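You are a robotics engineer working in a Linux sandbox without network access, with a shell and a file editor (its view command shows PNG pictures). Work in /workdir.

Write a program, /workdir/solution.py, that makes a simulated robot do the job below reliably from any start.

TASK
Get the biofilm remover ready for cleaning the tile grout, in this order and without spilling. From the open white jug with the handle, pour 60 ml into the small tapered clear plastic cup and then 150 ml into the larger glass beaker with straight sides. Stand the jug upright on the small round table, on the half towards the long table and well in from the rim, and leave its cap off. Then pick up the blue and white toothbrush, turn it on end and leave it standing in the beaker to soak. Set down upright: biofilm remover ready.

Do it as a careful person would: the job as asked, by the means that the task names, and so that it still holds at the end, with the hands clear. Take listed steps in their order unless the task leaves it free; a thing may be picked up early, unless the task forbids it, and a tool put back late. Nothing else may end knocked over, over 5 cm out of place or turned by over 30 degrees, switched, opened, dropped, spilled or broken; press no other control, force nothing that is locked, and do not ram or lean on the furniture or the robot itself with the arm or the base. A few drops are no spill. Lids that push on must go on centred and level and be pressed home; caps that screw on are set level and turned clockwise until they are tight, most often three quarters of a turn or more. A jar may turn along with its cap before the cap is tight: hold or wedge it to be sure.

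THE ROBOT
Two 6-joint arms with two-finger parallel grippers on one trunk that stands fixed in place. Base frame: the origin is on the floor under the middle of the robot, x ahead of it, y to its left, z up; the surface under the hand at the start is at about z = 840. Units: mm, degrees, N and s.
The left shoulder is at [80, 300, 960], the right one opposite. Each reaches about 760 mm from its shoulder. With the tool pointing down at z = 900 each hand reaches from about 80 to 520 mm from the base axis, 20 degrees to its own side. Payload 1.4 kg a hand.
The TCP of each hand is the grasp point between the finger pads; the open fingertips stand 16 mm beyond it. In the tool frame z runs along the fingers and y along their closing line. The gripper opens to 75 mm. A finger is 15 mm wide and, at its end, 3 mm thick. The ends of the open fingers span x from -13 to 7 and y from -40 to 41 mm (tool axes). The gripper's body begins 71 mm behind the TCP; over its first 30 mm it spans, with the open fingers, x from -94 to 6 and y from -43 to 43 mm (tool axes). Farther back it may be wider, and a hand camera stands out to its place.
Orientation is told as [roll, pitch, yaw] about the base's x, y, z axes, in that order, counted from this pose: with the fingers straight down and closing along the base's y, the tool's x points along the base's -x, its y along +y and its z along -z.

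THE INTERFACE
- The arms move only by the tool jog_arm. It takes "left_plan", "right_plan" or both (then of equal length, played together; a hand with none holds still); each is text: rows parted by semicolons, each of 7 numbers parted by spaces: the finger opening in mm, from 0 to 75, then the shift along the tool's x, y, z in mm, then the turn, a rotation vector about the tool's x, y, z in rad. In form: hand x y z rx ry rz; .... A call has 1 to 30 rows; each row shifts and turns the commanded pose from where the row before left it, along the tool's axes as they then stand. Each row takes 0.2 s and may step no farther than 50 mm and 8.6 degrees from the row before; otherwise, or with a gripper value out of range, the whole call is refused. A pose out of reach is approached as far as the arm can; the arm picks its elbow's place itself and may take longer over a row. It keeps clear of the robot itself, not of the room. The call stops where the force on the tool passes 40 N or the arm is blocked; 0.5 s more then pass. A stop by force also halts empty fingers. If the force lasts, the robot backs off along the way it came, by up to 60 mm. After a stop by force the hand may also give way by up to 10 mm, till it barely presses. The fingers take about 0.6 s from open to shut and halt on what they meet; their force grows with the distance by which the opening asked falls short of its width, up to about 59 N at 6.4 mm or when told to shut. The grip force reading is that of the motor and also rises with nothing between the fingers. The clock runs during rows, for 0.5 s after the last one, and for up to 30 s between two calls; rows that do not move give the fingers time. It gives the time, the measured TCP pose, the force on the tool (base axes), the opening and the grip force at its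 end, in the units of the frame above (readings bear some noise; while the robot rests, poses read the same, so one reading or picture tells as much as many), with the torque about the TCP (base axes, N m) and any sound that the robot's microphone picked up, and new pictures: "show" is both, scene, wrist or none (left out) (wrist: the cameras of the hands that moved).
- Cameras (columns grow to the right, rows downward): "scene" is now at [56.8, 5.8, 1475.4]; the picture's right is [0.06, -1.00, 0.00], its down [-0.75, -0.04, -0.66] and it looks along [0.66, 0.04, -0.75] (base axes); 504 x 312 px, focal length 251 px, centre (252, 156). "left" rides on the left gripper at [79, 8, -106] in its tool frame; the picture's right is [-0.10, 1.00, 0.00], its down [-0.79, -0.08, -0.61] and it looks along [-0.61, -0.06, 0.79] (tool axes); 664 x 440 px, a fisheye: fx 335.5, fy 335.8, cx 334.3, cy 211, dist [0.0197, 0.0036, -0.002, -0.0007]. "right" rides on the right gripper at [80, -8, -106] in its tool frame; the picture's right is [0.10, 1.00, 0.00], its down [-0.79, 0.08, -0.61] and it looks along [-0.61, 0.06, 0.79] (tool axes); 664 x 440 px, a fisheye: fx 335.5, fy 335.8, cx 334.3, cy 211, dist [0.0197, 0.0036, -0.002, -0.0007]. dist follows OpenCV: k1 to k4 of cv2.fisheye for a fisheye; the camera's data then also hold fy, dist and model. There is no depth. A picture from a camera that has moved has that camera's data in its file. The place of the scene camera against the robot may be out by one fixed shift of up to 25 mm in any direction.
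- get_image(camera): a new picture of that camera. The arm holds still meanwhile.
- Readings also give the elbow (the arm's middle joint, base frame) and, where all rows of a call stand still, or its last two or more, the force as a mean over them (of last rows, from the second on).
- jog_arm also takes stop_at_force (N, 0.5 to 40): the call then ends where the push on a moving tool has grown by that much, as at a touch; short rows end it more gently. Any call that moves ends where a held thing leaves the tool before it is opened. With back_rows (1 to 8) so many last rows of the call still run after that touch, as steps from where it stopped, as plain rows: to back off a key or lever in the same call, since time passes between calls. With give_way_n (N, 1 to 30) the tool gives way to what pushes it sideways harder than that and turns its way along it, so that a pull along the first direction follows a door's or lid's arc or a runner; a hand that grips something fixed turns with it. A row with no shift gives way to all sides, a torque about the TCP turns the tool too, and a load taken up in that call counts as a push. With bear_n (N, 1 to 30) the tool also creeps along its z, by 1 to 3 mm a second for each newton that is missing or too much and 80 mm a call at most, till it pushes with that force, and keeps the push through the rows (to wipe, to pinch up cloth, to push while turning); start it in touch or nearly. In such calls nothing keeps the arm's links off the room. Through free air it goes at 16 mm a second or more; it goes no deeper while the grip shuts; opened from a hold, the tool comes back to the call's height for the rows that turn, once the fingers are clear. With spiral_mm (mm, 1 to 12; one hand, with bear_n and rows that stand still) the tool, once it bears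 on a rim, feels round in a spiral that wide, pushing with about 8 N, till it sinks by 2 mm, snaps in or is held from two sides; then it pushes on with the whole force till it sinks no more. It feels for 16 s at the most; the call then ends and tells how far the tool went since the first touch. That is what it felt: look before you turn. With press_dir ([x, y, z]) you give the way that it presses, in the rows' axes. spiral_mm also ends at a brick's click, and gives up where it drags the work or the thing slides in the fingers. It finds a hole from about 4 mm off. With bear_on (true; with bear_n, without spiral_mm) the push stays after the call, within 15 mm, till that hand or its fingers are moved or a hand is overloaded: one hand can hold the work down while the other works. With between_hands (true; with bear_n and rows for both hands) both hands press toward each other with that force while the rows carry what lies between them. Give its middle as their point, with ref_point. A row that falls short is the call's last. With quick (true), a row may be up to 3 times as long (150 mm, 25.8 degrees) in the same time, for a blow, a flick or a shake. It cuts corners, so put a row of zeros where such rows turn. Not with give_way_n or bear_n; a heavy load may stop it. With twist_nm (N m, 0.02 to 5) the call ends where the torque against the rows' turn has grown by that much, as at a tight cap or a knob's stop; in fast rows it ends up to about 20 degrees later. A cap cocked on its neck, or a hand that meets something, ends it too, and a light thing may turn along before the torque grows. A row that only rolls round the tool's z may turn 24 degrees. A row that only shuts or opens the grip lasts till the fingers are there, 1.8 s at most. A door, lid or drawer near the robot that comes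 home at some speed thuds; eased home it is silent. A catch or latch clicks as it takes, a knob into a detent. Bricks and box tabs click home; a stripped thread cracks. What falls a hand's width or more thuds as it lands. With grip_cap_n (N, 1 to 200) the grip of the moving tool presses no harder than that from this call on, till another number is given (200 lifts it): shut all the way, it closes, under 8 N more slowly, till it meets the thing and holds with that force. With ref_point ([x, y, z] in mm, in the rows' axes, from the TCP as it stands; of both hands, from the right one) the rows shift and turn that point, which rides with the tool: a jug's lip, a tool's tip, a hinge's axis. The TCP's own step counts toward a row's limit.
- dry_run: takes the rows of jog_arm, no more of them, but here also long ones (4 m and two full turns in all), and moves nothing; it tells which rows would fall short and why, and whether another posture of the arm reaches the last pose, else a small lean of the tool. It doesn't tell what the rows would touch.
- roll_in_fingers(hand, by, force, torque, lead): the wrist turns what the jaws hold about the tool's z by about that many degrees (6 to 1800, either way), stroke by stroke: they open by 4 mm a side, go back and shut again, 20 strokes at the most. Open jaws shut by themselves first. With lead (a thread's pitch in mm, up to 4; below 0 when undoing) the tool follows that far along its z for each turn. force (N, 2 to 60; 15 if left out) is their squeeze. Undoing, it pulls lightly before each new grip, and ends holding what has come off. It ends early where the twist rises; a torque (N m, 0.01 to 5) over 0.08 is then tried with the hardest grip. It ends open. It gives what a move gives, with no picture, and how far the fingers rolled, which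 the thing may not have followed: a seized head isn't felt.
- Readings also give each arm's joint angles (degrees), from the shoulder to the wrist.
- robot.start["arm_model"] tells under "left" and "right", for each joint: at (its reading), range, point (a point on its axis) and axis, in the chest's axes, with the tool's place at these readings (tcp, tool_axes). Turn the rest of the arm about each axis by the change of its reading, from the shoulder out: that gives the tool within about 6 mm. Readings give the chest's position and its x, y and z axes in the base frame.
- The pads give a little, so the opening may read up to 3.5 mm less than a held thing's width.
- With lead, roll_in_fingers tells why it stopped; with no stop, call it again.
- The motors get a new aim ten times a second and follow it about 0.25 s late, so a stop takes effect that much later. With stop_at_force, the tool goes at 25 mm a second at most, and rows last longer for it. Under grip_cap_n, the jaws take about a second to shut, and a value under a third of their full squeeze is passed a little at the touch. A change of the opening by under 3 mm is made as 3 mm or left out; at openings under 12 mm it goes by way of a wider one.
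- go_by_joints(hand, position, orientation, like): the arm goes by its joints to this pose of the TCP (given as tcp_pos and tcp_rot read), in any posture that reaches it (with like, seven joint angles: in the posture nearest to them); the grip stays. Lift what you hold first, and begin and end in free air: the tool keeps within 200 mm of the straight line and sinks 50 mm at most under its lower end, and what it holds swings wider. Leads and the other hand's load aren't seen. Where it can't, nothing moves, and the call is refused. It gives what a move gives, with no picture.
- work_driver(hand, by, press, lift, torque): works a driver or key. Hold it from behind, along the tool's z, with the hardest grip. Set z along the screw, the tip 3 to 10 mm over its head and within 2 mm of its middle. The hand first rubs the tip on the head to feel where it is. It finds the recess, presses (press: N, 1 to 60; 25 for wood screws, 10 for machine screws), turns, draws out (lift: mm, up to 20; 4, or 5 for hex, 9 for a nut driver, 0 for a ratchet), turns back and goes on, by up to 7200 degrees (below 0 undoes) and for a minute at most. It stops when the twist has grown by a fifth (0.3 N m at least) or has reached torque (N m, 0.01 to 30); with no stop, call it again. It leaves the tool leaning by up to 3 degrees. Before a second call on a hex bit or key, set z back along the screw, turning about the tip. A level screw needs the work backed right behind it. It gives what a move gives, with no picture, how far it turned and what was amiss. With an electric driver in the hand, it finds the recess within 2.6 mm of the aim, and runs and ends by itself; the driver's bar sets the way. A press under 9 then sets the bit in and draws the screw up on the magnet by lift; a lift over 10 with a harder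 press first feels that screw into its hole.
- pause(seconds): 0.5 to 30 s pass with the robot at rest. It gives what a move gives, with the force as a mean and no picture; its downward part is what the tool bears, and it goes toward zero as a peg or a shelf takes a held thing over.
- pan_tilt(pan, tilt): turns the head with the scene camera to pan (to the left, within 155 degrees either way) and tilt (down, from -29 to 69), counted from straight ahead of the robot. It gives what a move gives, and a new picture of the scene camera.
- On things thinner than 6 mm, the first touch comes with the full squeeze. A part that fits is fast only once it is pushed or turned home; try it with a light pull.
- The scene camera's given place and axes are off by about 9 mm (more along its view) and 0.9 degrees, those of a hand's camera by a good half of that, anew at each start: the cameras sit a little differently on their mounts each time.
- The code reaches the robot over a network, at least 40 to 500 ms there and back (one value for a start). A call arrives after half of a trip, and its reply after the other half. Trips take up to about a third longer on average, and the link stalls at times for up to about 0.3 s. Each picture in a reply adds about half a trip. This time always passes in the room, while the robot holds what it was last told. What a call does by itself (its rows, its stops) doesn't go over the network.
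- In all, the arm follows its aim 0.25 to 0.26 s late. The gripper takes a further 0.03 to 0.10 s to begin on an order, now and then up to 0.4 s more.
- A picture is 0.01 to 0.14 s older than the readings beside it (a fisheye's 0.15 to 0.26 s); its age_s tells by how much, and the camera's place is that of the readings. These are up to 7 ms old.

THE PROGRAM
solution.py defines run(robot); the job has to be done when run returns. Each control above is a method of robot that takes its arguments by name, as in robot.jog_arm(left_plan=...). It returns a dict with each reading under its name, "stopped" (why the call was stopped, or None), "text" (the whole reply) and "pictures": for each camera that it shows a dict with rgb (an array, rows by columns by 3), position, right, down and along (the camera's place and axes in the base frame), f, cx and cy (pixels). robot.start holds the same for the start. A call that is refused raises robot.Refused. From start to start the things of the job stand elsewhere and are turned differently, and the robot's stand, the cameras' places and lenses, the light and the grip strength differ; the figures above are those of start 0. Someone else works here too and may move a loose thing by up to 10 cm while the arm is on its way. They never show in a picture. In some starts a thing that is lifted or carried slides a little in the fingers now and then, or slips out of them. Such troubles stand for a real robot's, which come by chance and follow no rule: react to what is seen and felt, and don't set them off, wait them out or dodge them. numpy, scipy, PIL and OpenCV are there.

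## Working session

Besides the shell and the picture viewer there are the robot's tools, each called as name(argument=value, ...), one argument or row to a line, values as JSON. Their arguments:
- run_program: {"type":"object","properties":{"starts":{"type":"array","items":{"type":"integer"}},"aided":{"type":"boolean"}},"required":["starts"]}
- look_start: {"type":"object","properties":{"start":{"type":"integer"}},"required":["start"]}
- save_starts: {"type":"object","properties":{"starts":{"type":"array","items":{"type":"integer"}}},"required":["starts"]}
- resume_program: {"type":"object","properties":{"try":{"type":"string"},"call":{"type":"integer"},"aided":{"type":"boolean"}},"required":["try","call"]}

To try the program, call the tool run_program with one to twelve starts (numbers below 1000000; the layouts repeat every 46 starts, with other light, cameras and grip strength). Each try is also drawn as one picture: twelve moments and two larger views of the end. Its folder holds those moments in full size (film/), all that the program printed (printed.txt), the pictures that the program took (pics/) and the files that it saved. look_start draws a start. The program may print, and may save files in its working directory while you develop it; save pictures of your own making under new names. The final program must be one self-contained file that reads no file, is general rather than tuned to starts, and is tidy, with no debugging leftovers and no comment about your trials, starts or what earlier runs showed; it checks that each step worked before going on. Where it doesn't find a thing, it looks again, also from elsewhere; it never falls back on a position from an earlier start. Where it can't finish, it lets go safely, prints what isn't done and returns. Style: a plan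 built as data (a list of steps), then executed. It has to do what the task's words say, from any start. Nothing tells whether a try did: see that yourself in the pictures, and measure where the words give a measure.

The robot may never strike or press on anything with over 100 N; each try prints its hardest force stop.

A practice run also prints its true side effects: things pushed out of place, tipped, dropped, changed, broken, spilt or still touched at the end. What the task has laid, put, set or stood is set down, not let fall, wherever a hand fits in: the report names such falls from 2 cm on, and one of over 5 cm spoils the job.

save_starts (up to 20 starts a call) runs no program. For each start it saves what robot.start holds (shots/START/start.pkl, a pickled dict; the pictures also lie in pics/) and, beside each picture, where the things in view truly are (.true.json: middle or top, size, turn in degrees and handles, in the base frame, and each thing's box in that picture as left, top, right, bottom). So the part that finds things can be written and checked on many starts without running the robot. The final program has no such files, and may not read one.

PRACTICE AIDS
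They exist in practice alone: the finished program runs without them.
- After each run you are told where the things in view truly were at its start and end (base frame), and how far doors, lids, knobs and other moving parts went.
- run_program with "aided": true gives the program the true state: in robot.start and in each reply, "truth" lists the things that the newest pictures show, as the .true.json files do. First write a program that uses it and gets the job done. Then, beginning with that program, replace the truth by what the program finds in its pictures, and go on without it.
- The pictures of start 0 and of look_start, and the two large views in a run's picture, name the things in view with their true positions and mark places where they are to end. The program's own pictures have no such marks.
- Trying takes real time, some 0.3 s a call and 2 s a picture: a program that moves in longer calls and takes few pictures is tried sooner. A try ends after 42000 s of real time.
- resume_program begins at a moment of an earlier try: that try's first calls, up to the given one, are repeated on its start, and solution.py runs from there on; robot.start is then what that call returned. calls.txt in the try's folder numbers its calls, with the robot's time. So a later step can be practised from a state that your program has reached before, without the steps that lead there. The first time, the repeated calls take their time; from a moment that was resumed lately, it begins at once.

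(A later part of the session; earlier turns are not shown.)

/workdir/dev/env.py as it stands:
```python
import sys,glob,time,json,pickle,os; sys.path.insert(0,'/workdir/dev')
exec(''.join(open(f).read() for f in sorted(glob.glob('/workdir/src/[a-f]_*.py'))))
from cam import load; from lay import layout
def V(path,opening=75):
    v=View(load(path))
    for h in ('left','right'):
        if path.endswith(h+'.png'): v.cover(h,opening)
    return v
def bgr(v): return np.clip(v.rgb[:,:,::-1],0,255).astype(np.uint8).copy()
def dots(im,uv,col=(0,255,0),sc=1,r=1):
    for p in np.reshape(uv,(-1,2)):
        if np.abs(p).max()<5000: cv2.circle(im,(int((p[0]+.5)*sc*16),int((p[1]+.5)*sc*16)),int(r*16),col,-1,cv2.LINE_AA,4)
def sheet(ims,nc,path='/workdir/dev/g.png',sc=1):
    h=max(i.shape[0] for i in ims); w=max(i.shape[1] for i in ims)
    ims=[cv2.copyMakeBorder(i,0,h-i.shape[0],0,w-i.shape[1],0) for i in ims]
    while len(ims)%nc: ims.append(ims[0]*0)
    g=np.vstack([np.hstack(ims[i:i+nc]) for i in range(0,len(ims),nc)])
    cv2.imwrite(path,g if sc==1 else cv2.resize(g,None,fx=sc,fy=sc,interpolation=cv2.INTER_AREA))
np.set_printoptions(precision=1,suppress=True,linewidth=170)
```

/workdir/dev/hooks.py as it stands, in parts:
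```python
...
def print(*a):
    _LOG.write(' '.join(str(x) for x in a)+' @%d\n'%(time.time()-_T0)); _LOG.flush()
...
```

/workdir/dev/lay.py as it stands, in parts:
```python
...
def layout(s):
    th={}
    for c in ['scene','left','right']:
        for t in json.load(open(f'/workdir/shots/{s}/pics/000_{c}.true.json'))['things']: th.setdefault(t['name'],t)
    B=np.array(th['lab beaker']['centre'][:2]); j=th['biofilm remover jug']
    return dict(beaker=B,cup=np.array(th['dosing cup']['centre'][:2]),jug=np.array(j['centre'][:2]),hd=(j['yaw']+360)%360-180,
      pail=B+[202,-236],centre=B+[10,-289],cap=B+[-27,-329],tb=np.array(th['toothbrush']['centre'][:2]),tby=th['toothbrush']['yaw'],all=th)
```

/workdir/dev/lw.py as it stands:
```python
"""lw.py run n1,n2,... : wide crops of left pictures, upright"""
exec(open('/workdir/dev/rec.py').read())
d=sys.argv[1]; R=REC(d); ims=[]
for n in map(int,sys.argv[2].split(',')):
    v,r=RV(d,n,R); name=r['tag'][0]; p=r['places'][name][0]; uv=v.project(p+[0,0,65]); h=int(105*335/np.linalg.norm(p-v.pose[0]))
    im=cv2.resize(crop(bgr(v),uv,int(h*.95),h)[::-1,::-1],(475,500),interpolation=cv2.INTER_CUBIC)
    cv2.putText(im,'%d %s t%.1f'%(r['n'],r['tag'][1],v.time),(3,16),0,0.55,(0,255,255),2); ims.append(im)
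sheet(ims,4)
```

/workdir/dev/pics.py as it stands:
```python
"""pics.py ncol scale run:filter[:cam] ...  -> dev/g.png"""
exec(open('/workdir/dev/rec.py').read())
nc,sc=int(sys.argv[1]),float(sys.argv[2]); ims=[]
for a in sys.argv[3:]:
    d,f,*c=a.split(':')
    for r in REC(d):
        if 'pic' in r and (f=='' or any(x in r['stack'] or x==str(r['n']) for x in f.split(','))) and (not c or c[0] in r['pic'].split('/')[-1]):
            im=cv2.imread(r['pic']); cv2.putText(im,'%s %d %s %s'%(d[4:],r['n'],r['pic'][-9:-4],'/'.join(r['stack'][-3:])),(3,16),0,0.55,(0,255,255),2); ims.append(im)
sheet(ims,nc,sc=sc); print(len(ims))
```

View /workdir/dev/g1.png

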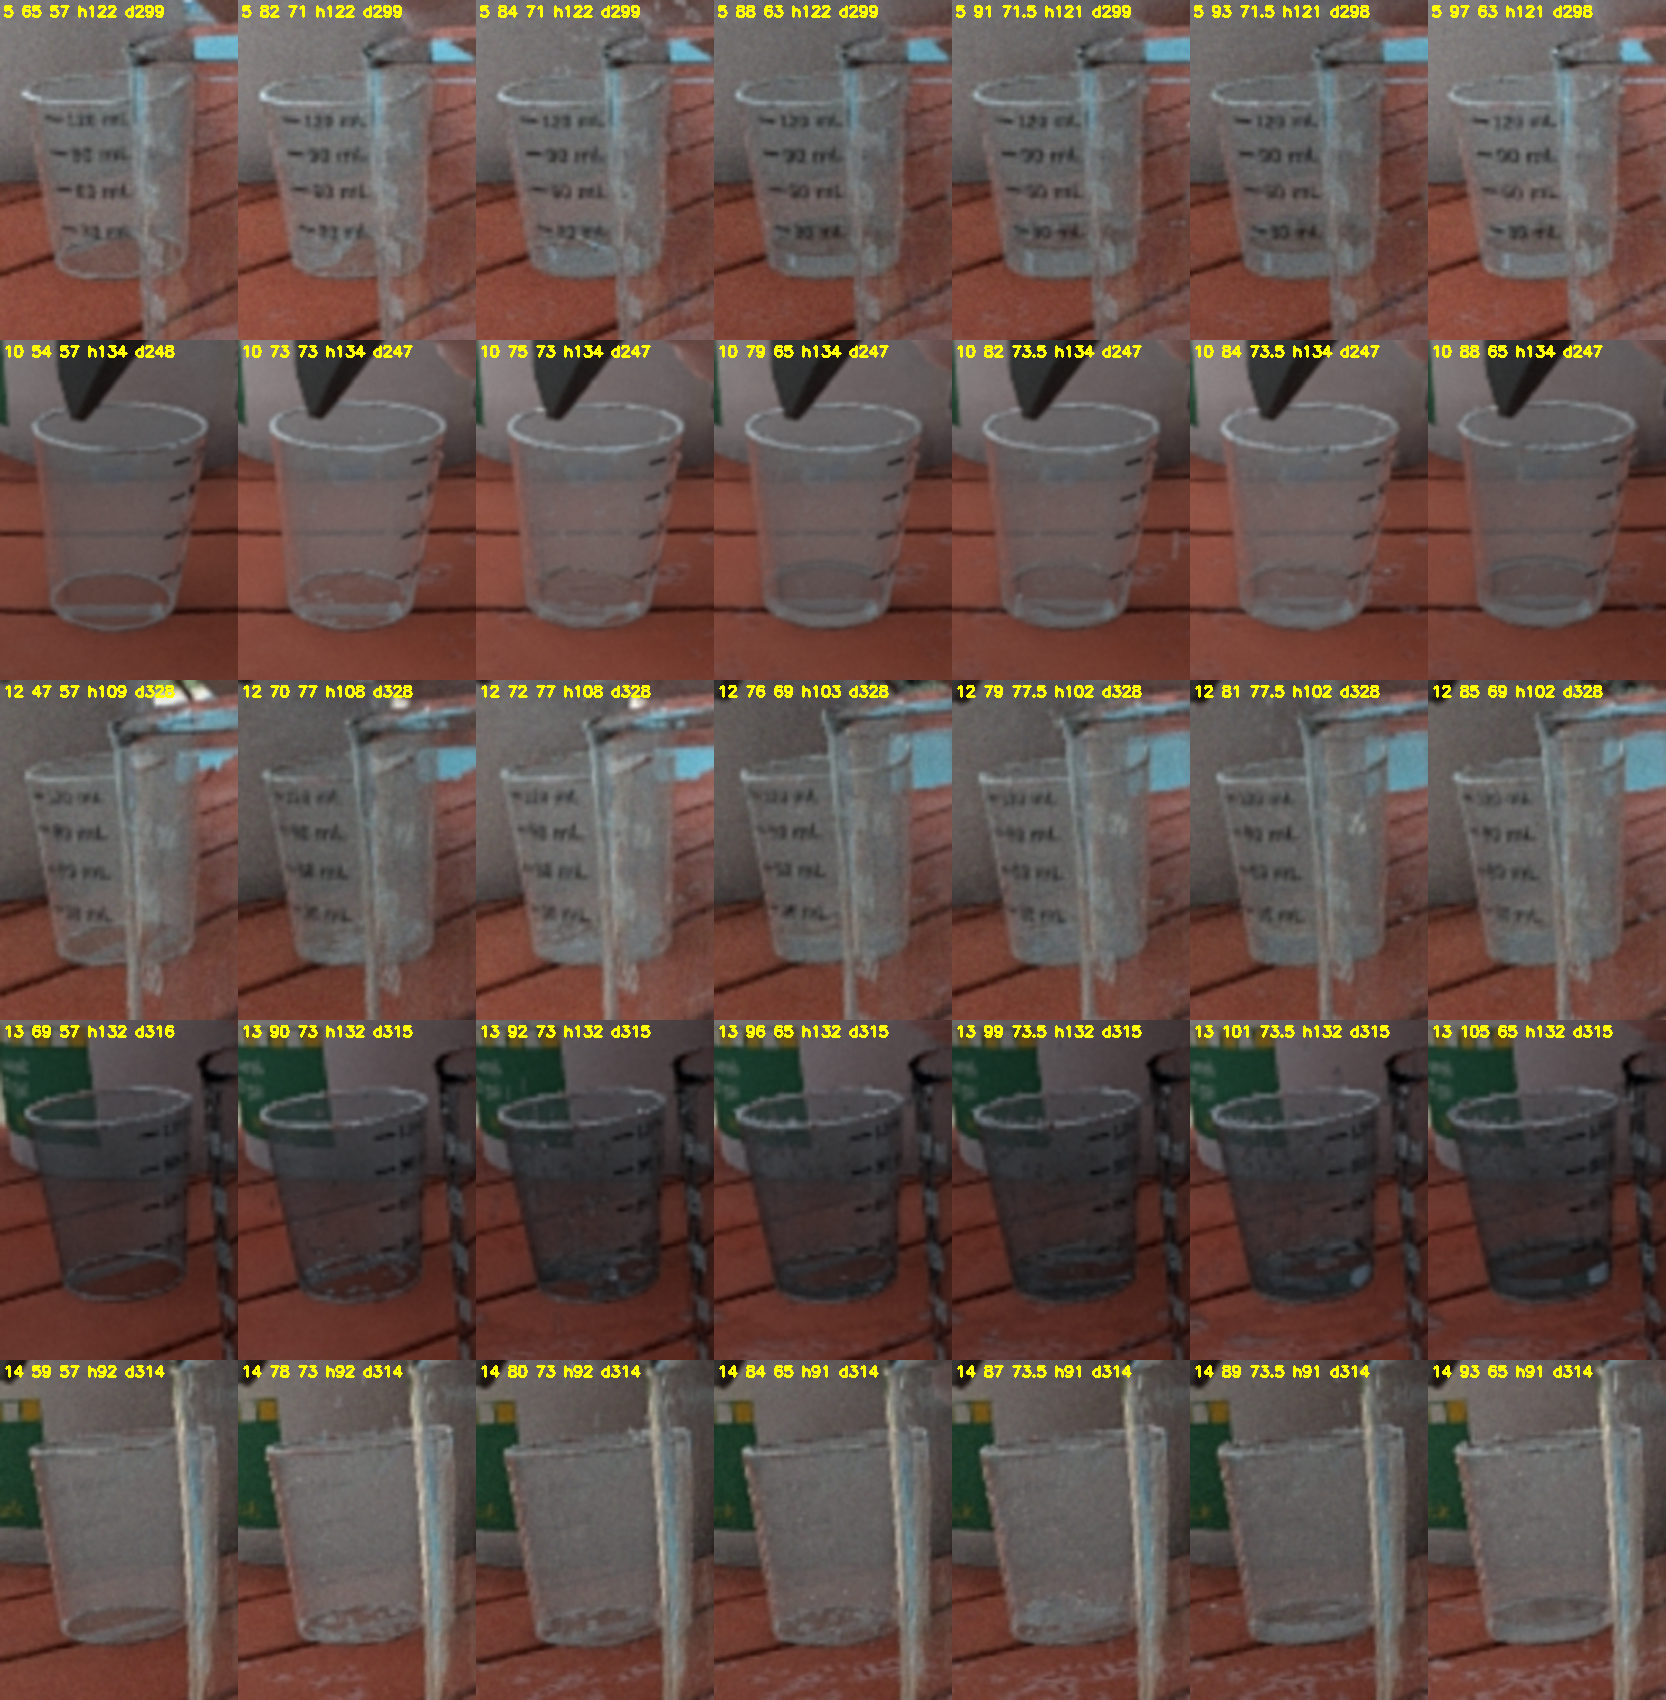

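View /workdir/dev/g.png

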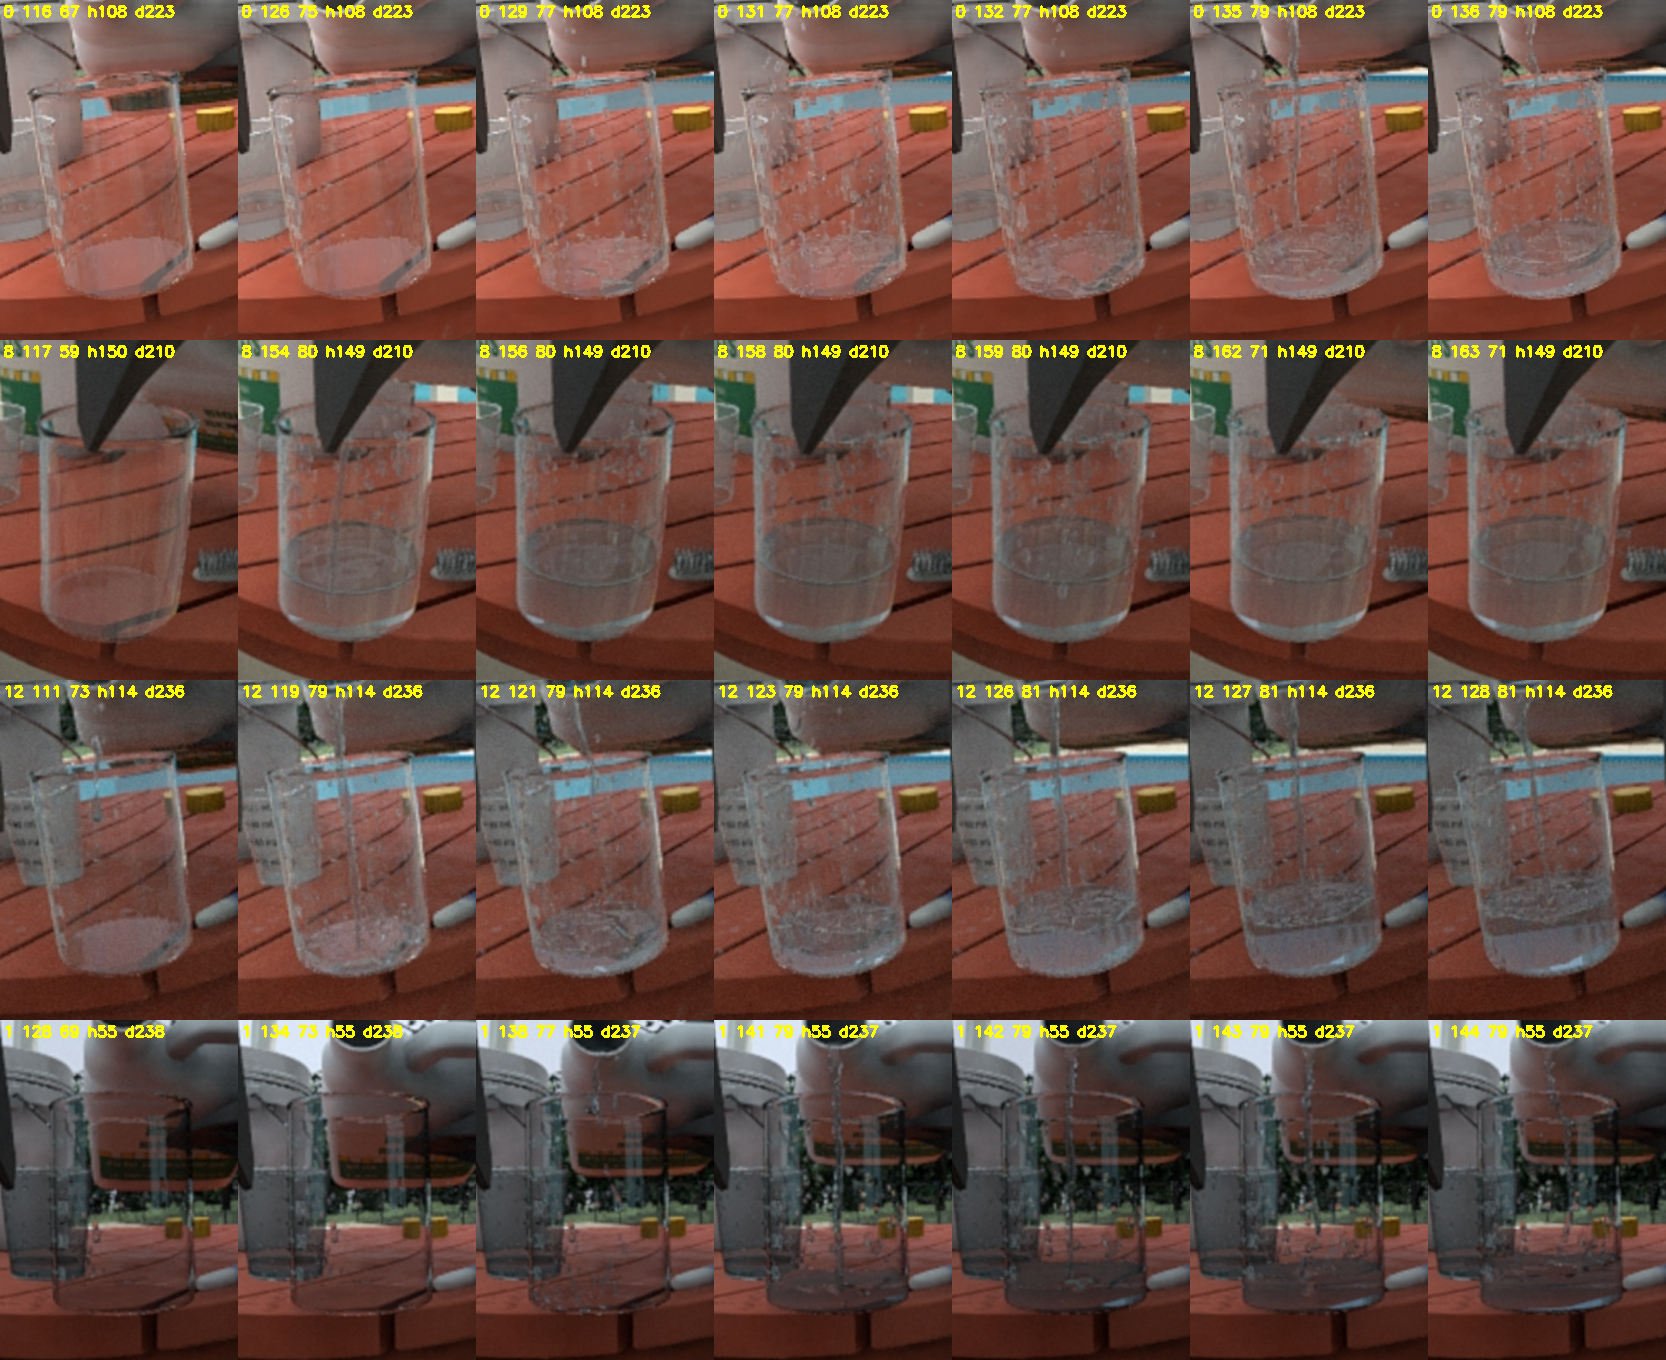

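```bash
cd /workdir; python3 dev/lw.py 024_start14 73,75,77,78,79,80,83,84,87,88,89,92; cp dev/g.png dev/g1.png; python3 dev/pics.py 3 0.85 024_start14:61,81,94 024_start13:71,93,106 024_start15:62,77,90
```

```text
9
```

View /workdir/dev/g1.png

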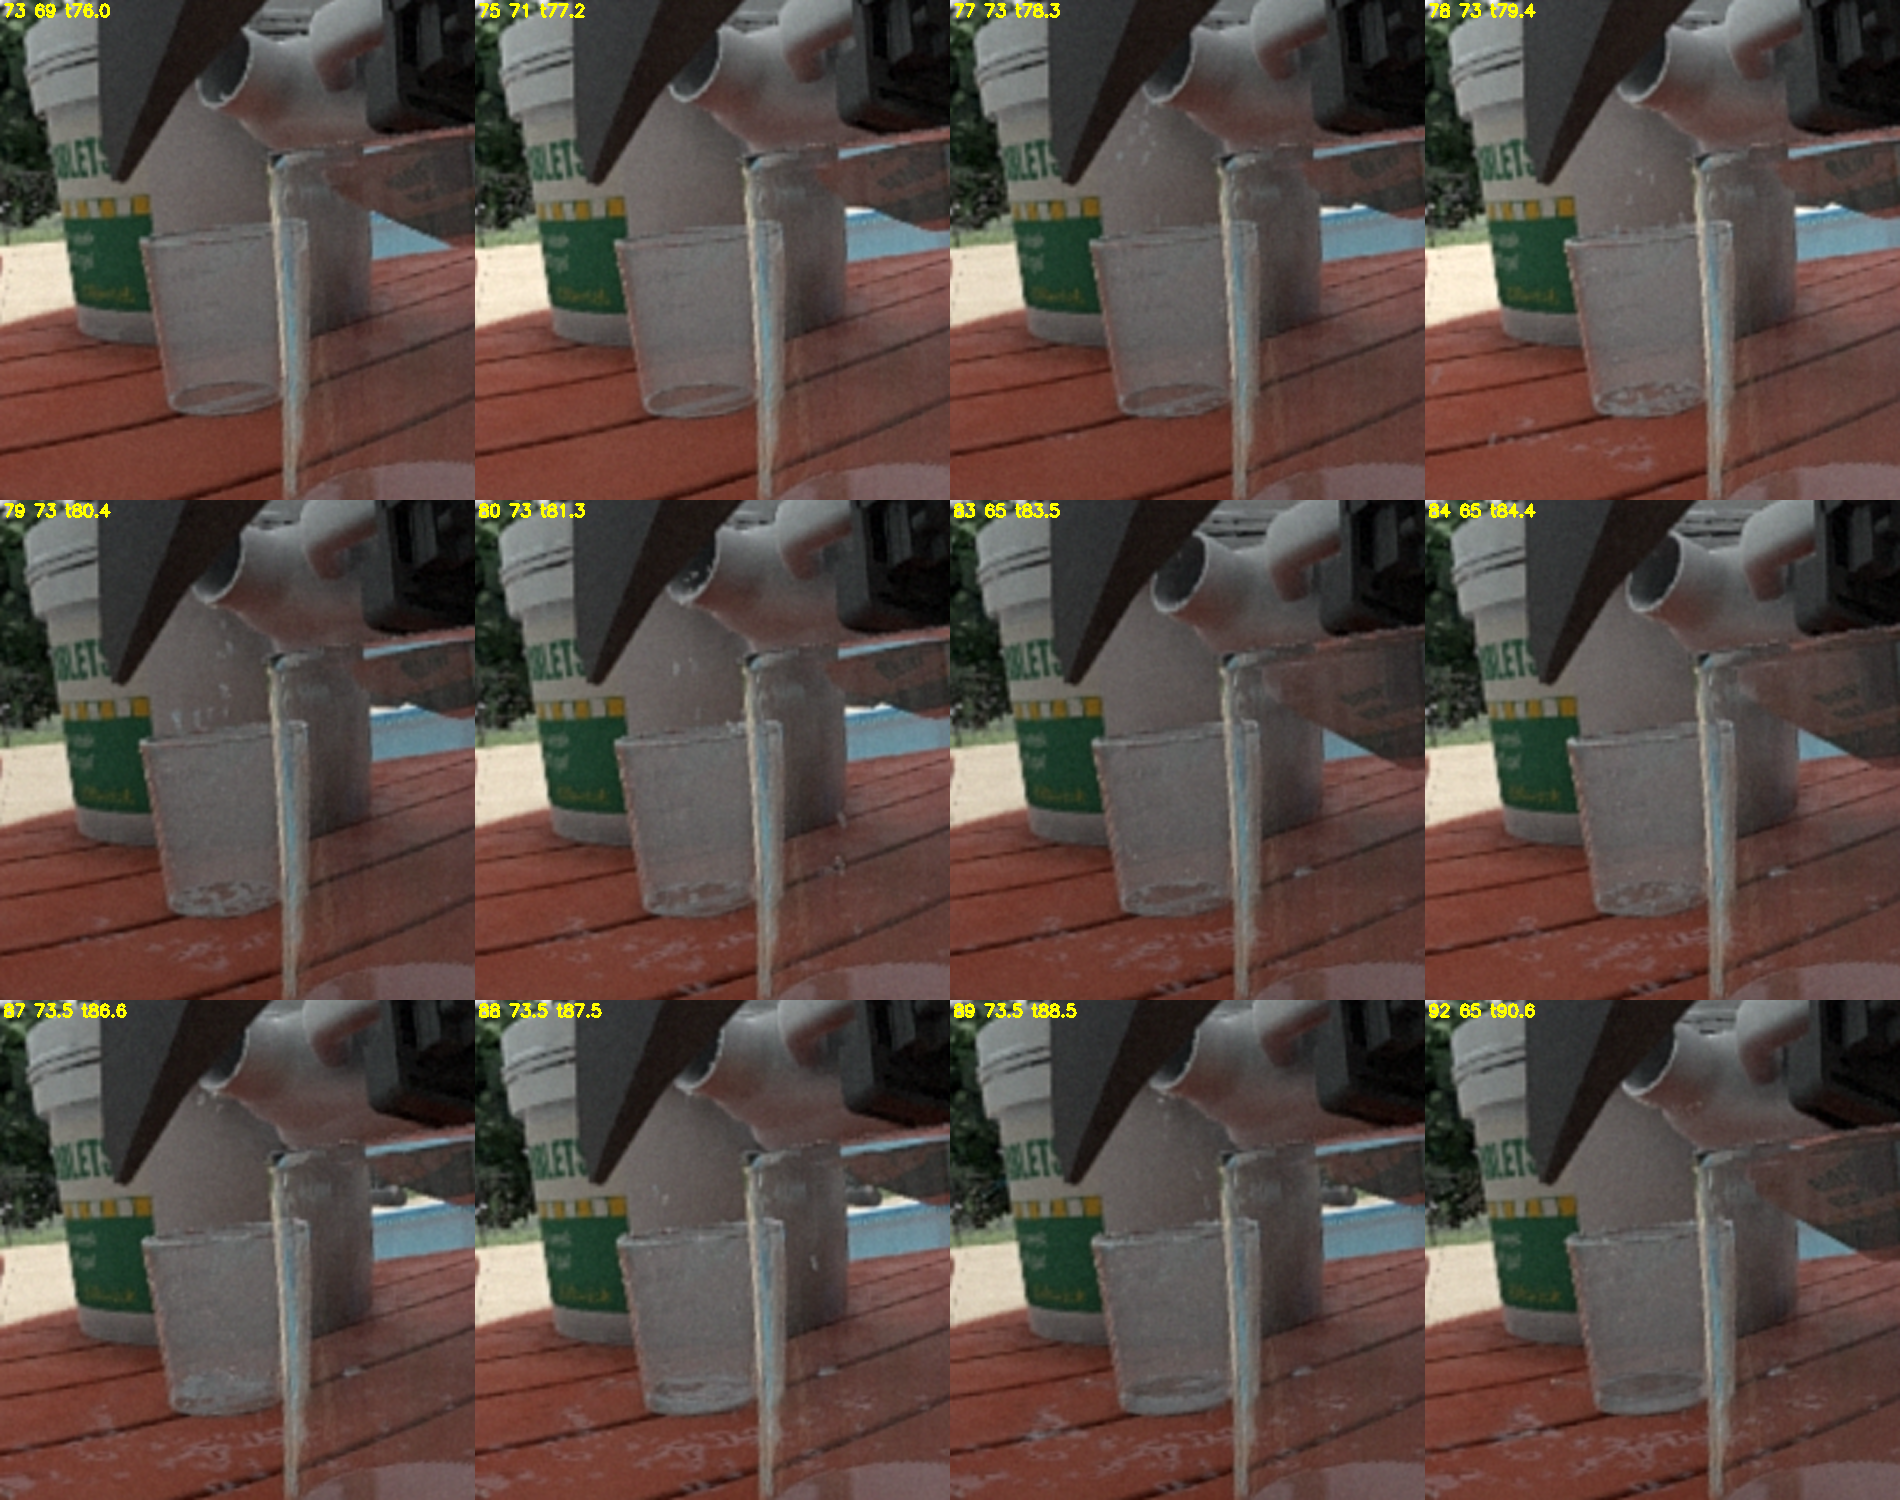

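View /workdir/dev/g.png

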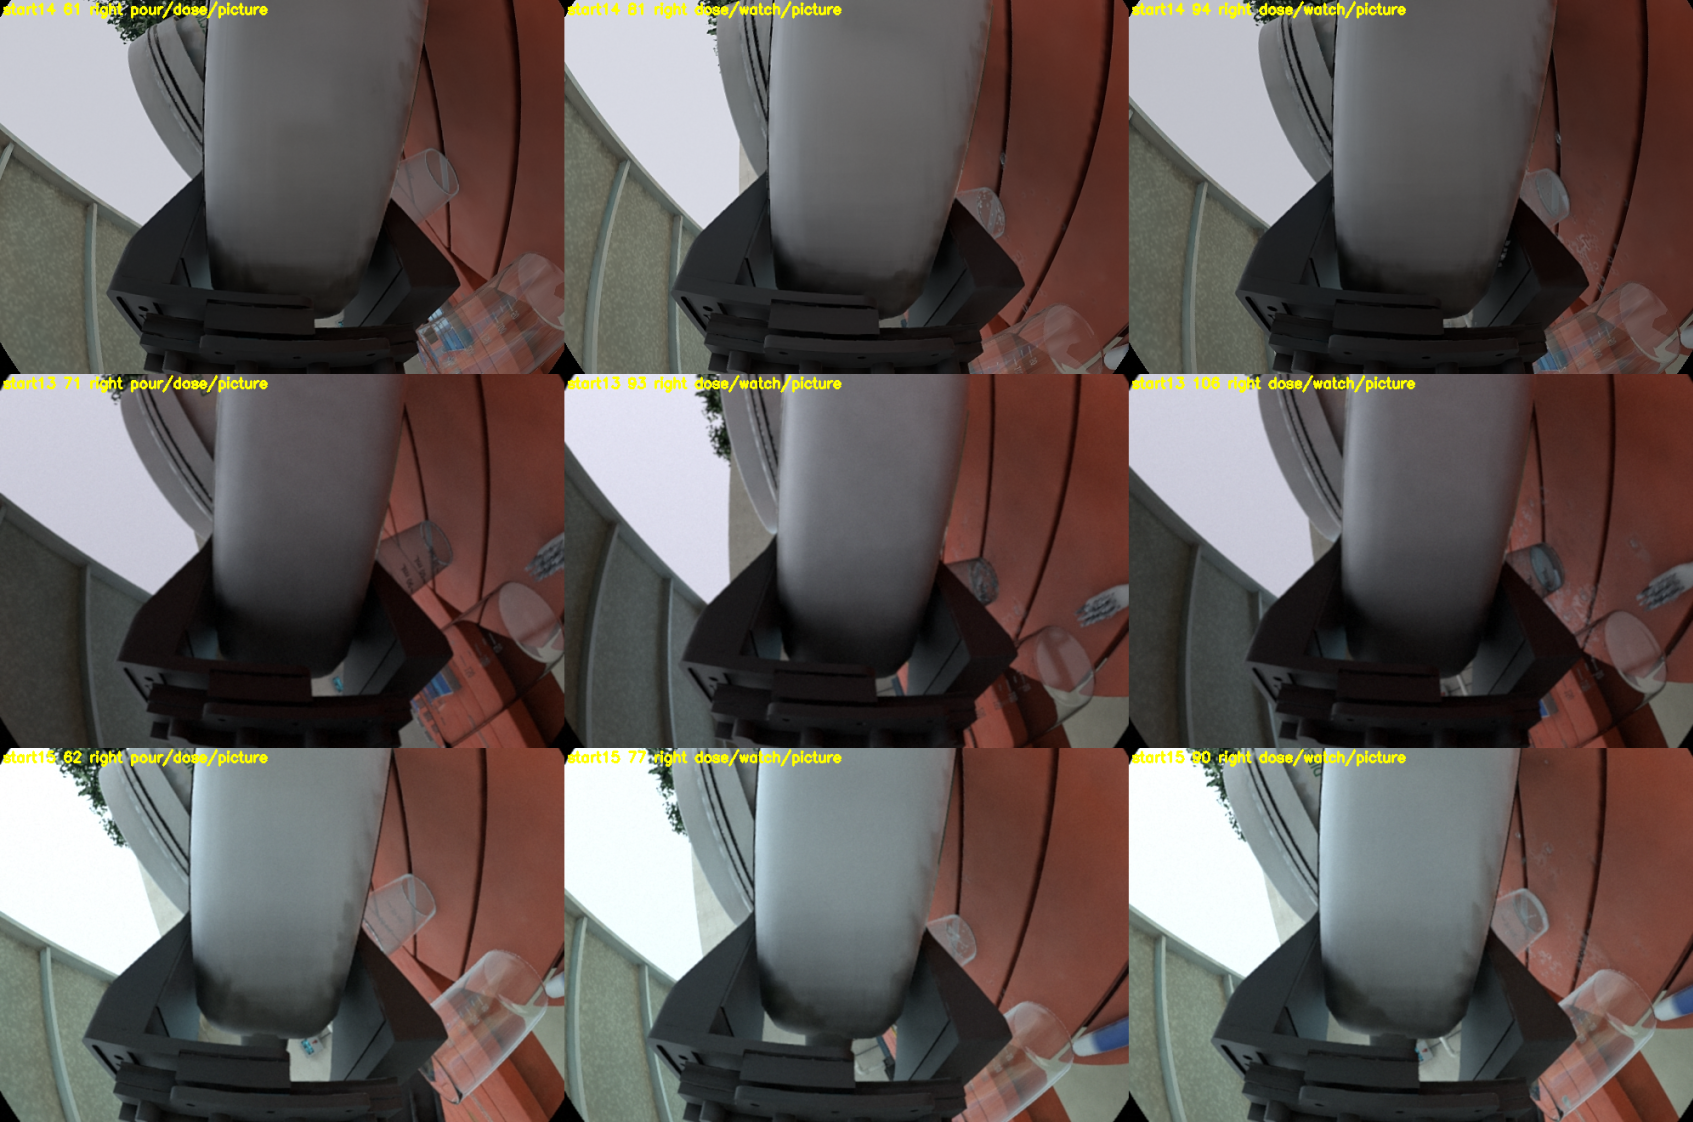

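```bash
cd /workdir
cat dev/lay.py; cat > dev/plan5.py <<'EOF'
exec(open('/workdir/dev/env.py').read())
import matplotlib
EOF
python3 -c "import matplotlib" ; python3 - <<'EOF'
exec(open('/workdir/dev/env.py').read())
for s in range(46):
    L=layout(s)
    if s==0: print(L)
    b=np.array(L['beaker'][:2]) if not isinstance(L['beaker'],dict) else None
    print(s,{k:(np.array(v[:2])-b).round().tolist()+[v[-1]] for k,v in L.items() if k in('cup','jug','brush')},b)
EOF
```

```text
import json,numpy as np
def layout(s):
    th={}
    for c in ['scene','left','right']:
        for t in json.load(open(f'/workdir/shots/{s}/pics/000_{c}.true.json'))['things']: th.setdefault(t['name'],t)
    B=np.array(th['lab beaker']['centre'][:2]); j=th['biofilm remover jug']
    return dict(beaker=B,cup=np.array(th['dosing cup']['centre'][:2]),jug=np.array(j['centre'][:2]),hd=(j['yaw']+360)%360-180,
      pail=B+[202,-236],centre=B+[10,-289],cap=B+[-27,-329],tb=np.array(th['toothbrush']['centre'][:2]),tby=th['toothbrush']['yaw'],all=th)
{'beaker': array([621.,  32.]), 'cup': array([705., -16.]), 'jug': array([ 578., -127.]), 'hd': 164.0, 'pail': array([ 823., -204.]), 'centre': array([ 631., -257.]), 'cap': array([ 594., -297.]), 'tb': array([516., -49.]), 'tby': -135.0, 'all': {'biofilm remover jug': {'name': 'biofilm remover jug', 'centre': [578.0, -127.0, 938.0], 'size': [127.0, 64.0, 196.0], 'yaw': -16.0, 'tilt': 0, 'foot_top_z': [840.0, 1035.0], 'handles': [[605.0, -134.0, 1022.0]], 'box': [292, 108, 325, 181]}, 'dosing cup': {'name': 'dosing cup', 'centre': [705.0, -16.0, 874.0], 'size': [60.0, 60.0, 68.0], 'yaw': 128.0, 'tilt': 0, 'foot_top_z': [840.0, 908.0], 'box': [261, 116, 279, 141]}, 'lab beaker': {'name': 'lab beaker', 'centre': [621.0, 32.0, 887.0], 'size': [75.0, 71.0, 95.0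], 'yaw': 135.0, 'tilt': 0, 'foot_top_z': [840.0, 935.0], 'box': [243, 125, 266, 162]}, 'round table end': {'name': 'round table end', 'top': [730.0, -158.0, 840.0], 'size': [400.0, 280.0], 'yaw': 135.0}, 'toothbrush': {'name': 'toothbrush', 'centre': [516.0, -49.0, 848.0], 'size': [190.0, 15.0, 17.0], 'yaw': -135.0, 'tilt': 0, 'foot_top_z': [840.0, 857.0], 'handles': [[543.0, -23.0, 844.0]], 'box': [258, 161, 306, 201]}, 'jug cap': {'name': 'jug cap', 'centre': [594.0, -297.0, 851.0], 'size': [44.0, 44.0, 22.0], 'yaw': 135.0, 'tilt': 0, 'foot_top_z': [840.0, 861.0], 'box': [351, 153, 367, 168]}, 'stirring rod': {'name': 'stirring rod', 'centre': [665.0, 396.0, 843.0], 'size': [250.0, 7.0, 7.0], 'yaw': 143.0, 'tilt': 0, 'foot_top_z': [840.0, 847.0], 'box': [118, 122, 179, 163]}, 'measuring jug': {'name': 'measuring jug', 'centre': [403.0, 615.0, 912.0], 'size': [173.0, 120.0, 145.0], 'yaw': 155.0, 'tilt': 0, 'foot_top_z': [840.0, 985.0], 'handles': [[330.0, 649.0, 920.0]], 'box': [49, 174, 70, 210]}, 'pail handle': {'name': 'pail handle', 'centre': [756.0, -271.0, 912.0], 'handles': [[745.0, -282.0, 901.0]], 'moves': 'turns', 'axis': [-0.71, 0.71, 0.0], 'pivot': [823.0, -204.0, 980.0], 'now': -0.0, 'shut_open': [0.0, 251.0], 'box': [304, 94, 358, 123]}, 'meter hood': {'name': 'meter hood', 'centre': [625.0, 639.0, 904.0], 'handles': [[653.0, 668.0, 915.0]], 'moves': 'turns', 'axis': [0.71, -0.71, 0.0], 'pivot': [598.0, 612.0, 877.0], 'now': -0.0, 'shut_open': [0.0, 105.0]}, 'tablet pail': {'name': 'tablet pail', 'centre': [823.0, -204.0, 930.0], 'size': [221.0, 215.0, 180.0], 'yaw': 135.0, 'tilt': 0, 'foot_top_z': [840.0, 1020.0], 'box': [295, 78, 361, 132]}}}
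0 {'cup': [84.0, -48.0, np.float64(-16.0)], 'jug': [-43.0, -159.0, np.float64(-127.0)]} [621.  32.]
1 {'cup': [60.0, -62.0, np.float64(-30.0)], 'jug': [-80.0, -180.0, np.float64(-148.0)]} [621.  32.]
2 {'cup': [127.0, -54.0, np.float64(-58.0)], 'jug': [-61.0, -159.0, np.float64(-163.0)]} [656.  -4.]
3 {'cup': [52.0, -72.0, np.float64(-40.0)], 'jug': [-32.0, -184.0, np.float64(-152.0)]} [692.  32.]
4 {'cup': [77.0, -128.0, np.float64(-132.0)], 'jug': [-44.0, -189.0, np.float64(-193.0)]} [656.  -4.]
5 {'cup': [78.0, -74.0, np.float64(-42.0)], 'jug': [-36.0, -190.0, np.float64(-158.0)]} [621.  32.]
6 {'cup': [129.0, -45.0, np.float64(-49.0)], 'jug': [39.0, -134.0, np.float64(-138.0)]} [656.  -4.]
7 {'cup': [63.0, -95.0, np.float64(-63.0)], 'jug': [-21.0, -168.0, np.float64(-136.0)]} [621.  32.]
8 {'cup': [152.0, -49.0, np.float64(-88.0)], 'jug': [22.0, -160.0, np.float64(-199.0)]} [621. -39.]
9 {'cup': [127.0, -41.0, np.float64(26.0)], 'jug': [-20.0, -122.0, np.float64(-55.0)]} [656.  67.]
10 {'cup': [8.0, -116.0, np.float64(-14.0)], 'jug': [-49.0, -188.0, np.float64(-86.0)]} [621. 102.]
11 {'cup': [82.0, -104.0, np.float64(-72.0)], 'jug': [-34.0, -188.0, np.float64(-156.0)]} [692.  32.]
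12 {'cup': [83.0, -118.0, np.float64(-86.0)], 'jug': [-80.0, -160.0, np.float64(-128.0)]} [621.  32.]
13 {'cup': [103.0, -42.0, np.float64(-46.0)], 'jug': [-17.0, -142.0, np.float64(-146.0)]} [656.  -4.]
14 {'cup': [104.0, -76.0, np.float64(-80.0)], 'jug': [-6.0, -178.0, np.float64(-182.0)]} [656.  -4.]
15 {'cup': [95.0, -65.0, np.float64(-69.0)], 'jug': [-32.0, -140.0, np.float64(-144.0)]} [656.  -4.]
16 {'cup': [71.0, -81.0, np.float64(-120.0)], 'jug': [-11.0, -211.0, np.float64(-250.0)]} [621. -39.]
17 {'cup': [81.0, -98.0, np.float64(-66.0)], 'jug': [-27.0, -217.0, np.float64(-185.0)]} [621.  32.]
18 {'cup': [90.0, -125.0, np.float64(-93.0)], 'jug': [-68.0, -214.0, np.float64(-182.0)]} [621.  32.]
19 {'cup': [112.0, -96.0, np.float64(6.0)], 'jug': [-65.0, -198.0, np.float64(-96.0)]} [621. 102.]
20 {'cup': [109.0, -84.0, np.float64(-52.0)], 'jug': [-62.0, -162.0, np.float64(-130.0)]} [621.  32.]
21 {'cup': [71.0, -92.0, np.float64(-60.0)], 'jug': [-43.0, -195.0, np.float64(-163.0)]} [621.  32.]
22 {'cup': [82.0, -108.0, np.float64(-147.0)], 'jug': [-45.0, -204.0, np.float64(-243.0)]} [621. -39.]
23 {'cup': [96.0, -57.0, np.float64(-25.0)], 'jug': [7.0, -188.0, np.float64(-156.0)]} [621.  32.]
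24 {'cup': [78.0, -93.0, np.float64(-61.0)], 'jug': [-79.0, -204.0, np.float64(-172.0)]} [621.  32.]
25 {'cup': [47.0, -90.0, np.float64(12.0)], 'jug': [-54.0, -177.0, np.float64(-75.0)]} [621. 102.]
26 {'cup': [129.0, -16.0, np.float64(16.0)], 'jug': [42.0, -125.0, np.float64(-93.0)]} [621.  32.]
27 {'cup': [114.0, -77.0, np.float64(25.0)], 'jug': [-31.0, -196.0, np.float64(-94.0)]} [621. 102.]
28 {'cup': [85.0, -125.0, np.float64(-93.0)], 'jug': [-36.0, -168.0, np.float64(-136.0)]} [621.  32.]
29 {'cup': [67.0, -72.0, np.float64(-40.0)], 'jug': [-47.0, -193.0, np.float64(-161.0)]} [692.  32.]
30 {'cup': [136.0, -18.0, np.float64(14.0)], 'jug': [-14.0, -144.0, np.float64(-112.0)]} [621.  32.]
31 {'cup': [30.0, -98.0, np.float64(-66.0)], 'jug': [-100.0, -168.0, np.float64(-136.0)]} [621.  32.]
32 {'cup': [112.0, -82.0, np.float64(-86.0)], 'jug': [-56.0, -183.0, np.float64(-187.0)]} [656.  -4.]
33 {'cup': [137.0, -56.0, np.float64(-24.0)], 'jug': [-2.0, -167.0, np.float64(-135.0)]} [621.  32.]
34 {'cup': [137.0, -12.0, np.float64(20.0)], 'jug': [-70.0, -187.0, np.float64(-155.0)]} [621.  32.]
35 {'cup': [74.0, -76.0, np.float64(26.0)], 'jug': [-15.0, -197.0, np.float64(-95.0)]} [621. 102.]
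36 {'cup': [118.0, -14.0, np.float64(-18.0)], 'jug': [-18.0, -169.0, np.float64(-173.0)]} [656.  -4.]
37 {'cup': [91.0, -85.0, np.float64(-18.0)], 'jug': [-35.0, -207.0, np.float64(-140.0)]} [656.  67.]
38 {'cup': [51.0, -68.0, np.float64(-107.0)], 'jug': [-55.0, -185.0, np.float64(-224.0)]} [621. -39.]
39 {'cup': [135.0, -60.0, np.float64(-28.0)], 'jug': [-31.0, -190.0, np.float64(-158.0)]} [621.  32.]
40 {'cup': [65.0, -92.0, np.float64(10.0)], 'jug': [-77.0, -182.0, np.float64(-80.0)]} [621. 102.]
41 {'cup': [33.0, -108.0, np.float64(-76.0)], 'jug': [-59.0, -176.0, np.float64(-144.0)]} [692.  32.]
42 {'cup': [118.0, -78.0, np.float64(-82.0)], 'jug': [6.0, -142.0, np.float64(-146.0)]} [656.  -4.]
43 {'cup': [48.0, -80.0, np.float64(-84.0)], 'jug': [-39.0, -188.0, np.float64(-192.0)]} [656.  -4.]
44 {'cup': [119.0, -12.0, np.float64(20.0)], 'jug': [-26.0, -180.0, np.float64(-148.0)]} [621.  32.]
45 {'cup': [68.0, -116.0, np.float64(-49.0)], 'jug': [-32.0, -225.0, np.float64(-158.0)]} [656.  67.]Traceback (most recent call last):
  File "<string>", line 1, in <module>
    import matplotlib
ModuleNotFoundError: No module named 'matplotlib'
```

```bash
cd /workdir; ls runs; grep -h -i 'side\|onset\|phi' runs/020*/log.txt runs/019*/log.txt runs/018*/log.txt | cut -c1-160 | head -20; for s in 0 1 2 5 10 12 13 14 15 8; do echo -n "$s: "; grep '^## align\|^## stir\|^## tilt' runs/024_start$s/log.txt | awk '/align/{printf " |side %s: ",$(NF-3); f=0} /tilt/&&!/align/{t=$3; tt=$(NF-1)} /stir/{if($3>0.025&&f<2){printf "%s(%s):%s ",t,tt,$3; f++}}'; echo; done
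```

```text
005_start0
006_start5
007_start5
008_start5
009_start5
010_start5
011_start11
011_start32
011_start37
011_start5
012_start37
013_start37
014_start37
015_start11
015_start37
016_start11
016_start32
016_start37
017_start37
018_start19
019_start28
020_start12
020_start19
020_start20
021_start0
021_start12
021_start31
021_start33
021_start5
021_start8
022_start0
022_start12
022_start31
022_start33
022_start5
022_start8
023_start33
024_start0
024_start1
024_start10
024_start12
024_start13
024_start14
024_start15
024_start2
024_start3
024_start5
024_start8
024_start9
0:  |side 70.0: 71(71):0.367 71(71):0.473  |side 90.0: 77(77):0.041 77(77):0.107 
1:  |side 80.0: 73(73):0.160 73(73):0.258  |side 90.0: 79(79):0.031 79(79):0.115 
2:  |side -80.0: 73(73):0.166 73(73):0.163 
5:  |side 70.0: 71(70):0.146 71(70):0.245  |side 90.0: 77(77):0.042 77(77):0.084 
10:  |side 80.0: 73(73):0.190 73(73):0.193  |side 90.0: 77(77):0.045 77(77):0.143 
12:  |side 90.0: 77(77):0.030 77(77):0.169  |side 90.0: 79(79):0.101 79(79):0.209 
13:  |side 80.0: 61(61):0.033 61(61):0.028  |side 90.0: 
14:  |side 80.0: 73(73):0.029 73(73):0.125  |side 90.0: 77(77):0.078 77(77):0.189 
15:  |side 70.0: 69(69):0.216 69(69):0.274  |side 90.0: 77(77):0.055 77(77):0.139 
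8:  |side -80.0: 63(63):0.180 63.5(64):0.152  |side 90.0: 77(77):0.066 77(77):0.126 
```

```bash
cd /workdir; for d in runs/020*; do echo $d; head -c 900 $d/log.txt | cut -c1-200; grep -c . $d/log.txt; done; grep -n -i 'phi' runs/020_start12/solution.py | head -12
```

```text
runs/020_start12
t=1.4 right [ 328.5 -319.   975.3] err [-1.5  1.  -4.7] rot err [ 0.   0.9 -0.1] dq [ 0.2  0.5  0.6 -0.2  0.1  0.3] F [0.0, 1.7, -1.2] M [-0.02, -0.04, -0.07] w 75.1 0.0 @2
t=3.2 left [300.1 378.9 995.1] err [ 0.1 -1.1 -4.9] rot err [-0.1  0.6  0.1] dq [-0.2  0.4  0.7 -0.6 -0.1 -0.3] F [-2.3, -2.2, -3.4] M [0.01, 0.03, 0.07] w 75.1 0.2 @4
t=7.0 right [ 425.6 -206.2  970.7] err [ 2.  -2.  -1.3] rot err [-0.1  0.8 -0.4] dq [-0.2  0.4 -0.7  1.1  0.2  0. ] F [4.0, -1.2, -1.8] M [0.02, 0.02, -0.03] w 75.1 0.1 @10
t=8.0 right [ 458.6 -181.8  949.2] err [-2.7 -2.1 -2.8] rot err [-0.3  0.3  0.1] dq [-0.3 -0.2  0.6  0.1 -0.4 -0.3] F [-3.6, -1.5, 1.4] M [-0.03, 0.11, 0.08] w 75.1 0.0 @11
t=9.8 right [ 506.1 -151.4  953. ] err [-1.4 -1.6  1. ] rot err [-0.1 -0.6  0.1] dq [-0.2 -0.3  0.6 -0.7 -0.3 -0.3] F [-4.9, -1.8, 0.8] M [0.02, -0.1, 0.06] w 75.1 0.0 @14
t=11.8 right [ 506.1 -150.9  953.1] err [
55
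runs/020_start19
t=1.5 right [ 329.4 -319.3  977.2] err [-0.6  0.7 -2.8] rot err [-0.   0.6 -0.1] dq [ 0.1  0.4  0.3 -0.1  0.   0.2] F [-0.1, 1.3, -3.1] M [-0.02, -0.04, -0.03] w 75.0 0.1 @2
t=3.4 left [300.  381.3 997.1] err [ 0.   1.3 -2.9] rot err [0.2 0.8 0.1] dq [ 0.   0.7  0.  -0.  -0.4 -0.1] F [-0.3, -0.5, -1.9] M [0.07, 0.01, 0.07] w 75.0 0.2 @5
t=7.2 right [ 424.6 -143.3  970.9] err [ 1.  -1.7 -1.1] rot err [-0.4  0.5  0. ] dq [-0.4  0.  -0.4  0.9 -0.4 -0.3] F [4.4, 0.4, -1.3] M [-0.05, 0.01, 0.08] w 75.0 0.0 @11
t=8.3 right [ 461.6 -127.8  950.7] err [-4.6 -0.9 -1.3] rot err [-0.3  0.5  0. ] dq [ 0.2 -0.9  0.7  0.9  0.2 -0. ] F [-4.1, -2.0, 1.5] M [-0.07, 0.1, 0.01] w 75.0 0.1 @13
t=10.3 right [ 516.7 -109.6  954.4] err [-1.5 -0.6  2.4] rot err [ 0.2 -0.2 -0.1] dq [ 0.  -0.6  0.4 -0.1  0.1  0.1] F [-6.2, -1.5, 1.5] M [-0.02, 0.0, -0.06] w 75.0 0.1 @15
t=12.4 right [ 516.7 -109.5  954.4] err [-1
52
runs/020_start20
t=1.4 right [ 329.9 -318.   975.3] err [-0.1  2.  -4.7] rot err [ 0.   0.8 -0.1] dq [ 0.4  0.7  0.4 -0.3  0.   0.5] F [-1.0, -0.1, -1.9] M [0.01, -0.07, -0.05] w 75.1 0.1 @2
t=3.4 left [300.1 379.  996.6] err [ 0.1 -1.  -3.4] rot err [0.1 0.8 0.1] dq [-0.4  0.6  0.3 -0.1 -0.3 -0.5] F [0.5, 0.7, -2.0] M [0.06, -0.03, 0.03] w 75.1 0.1 @5
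t=7.4 right [ 438.5 -201.2  969.5] err [ 0.7 -1.2 -2.5] rot err [ 0.2  0.9 -0.6] dq [-0.1  0.3 -0.3  0.7  0.4  0.4] F [4.6, -0.7, 0.7] M [0.01, 0.14, -0.06] w 75.1 0.0 @12
t=8.5 right [ 473.5 -179.5  949.4] err [-3.2 -2.  -2.6] rot err [-0.2  0.5  0.2] dq [-0.4 -0.4  0.6  0.4 -0.5 -0.3] F [-2.8, -2.2, 1.3] M [-0.05, 0.12, 0.01] w 75.1 0.1 @14
t=10.4 right [ 523.9 -151.8  953.9] err [-0.5 -1.8  1.9] rot err [-0.1 -0.6  0.1] dq [-0.3 -0.3  0.4 -0.6 -0.4 -0.3] F [-6.6, -2.8, 0.3] M [-0.04, -0.09, 0.05] w 75.1 0.0 @16
t=12.5 right [ 524.  -151.   952.7] err [-
53
144:def tilt(psi,phi,th): return rz(psi+phi)@ry(th)@rz(-phi),np.array([42,0,196.])+rz(phi)@[16,0,0]
145:def need(L,V,psi,phi,th,m=12):
146:    R,lip=tilt(psi,phi,th); Q=(PTS-lip)@R.T; xy=Q[:,:2]+V
150:def lip_pose(V,h,psi,phi,th):
151:    R,lip=tilt(psi,phi,th); return np.r_[V,840+h]+R@(G[0]-lip),R@G[1]
188:    for phi in (-90,-80):
190:            h=max(125,need(Y,V,psi,phi,74))
191:            if all(margin('right',*lip_pose(V,h+dh,psi,phi,th))[1]>8 for th,dh in((62,25),(74,0),(86,0))):
193:                cost=h+(phi+90)*.5+max(0,35-abs(cam-bz))*1.0
194:                if best is None or cost<best[0]: best=(cost,h,psi,phi)
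195:    _,h0,psi,phi=best; print('## plan',best)
196:    rad=(V-[60,-300])/np.linalg.norm(V-[60,-300]); dirn=rz(psi+phi)[:2,0]; off=np.zeros(3)
```

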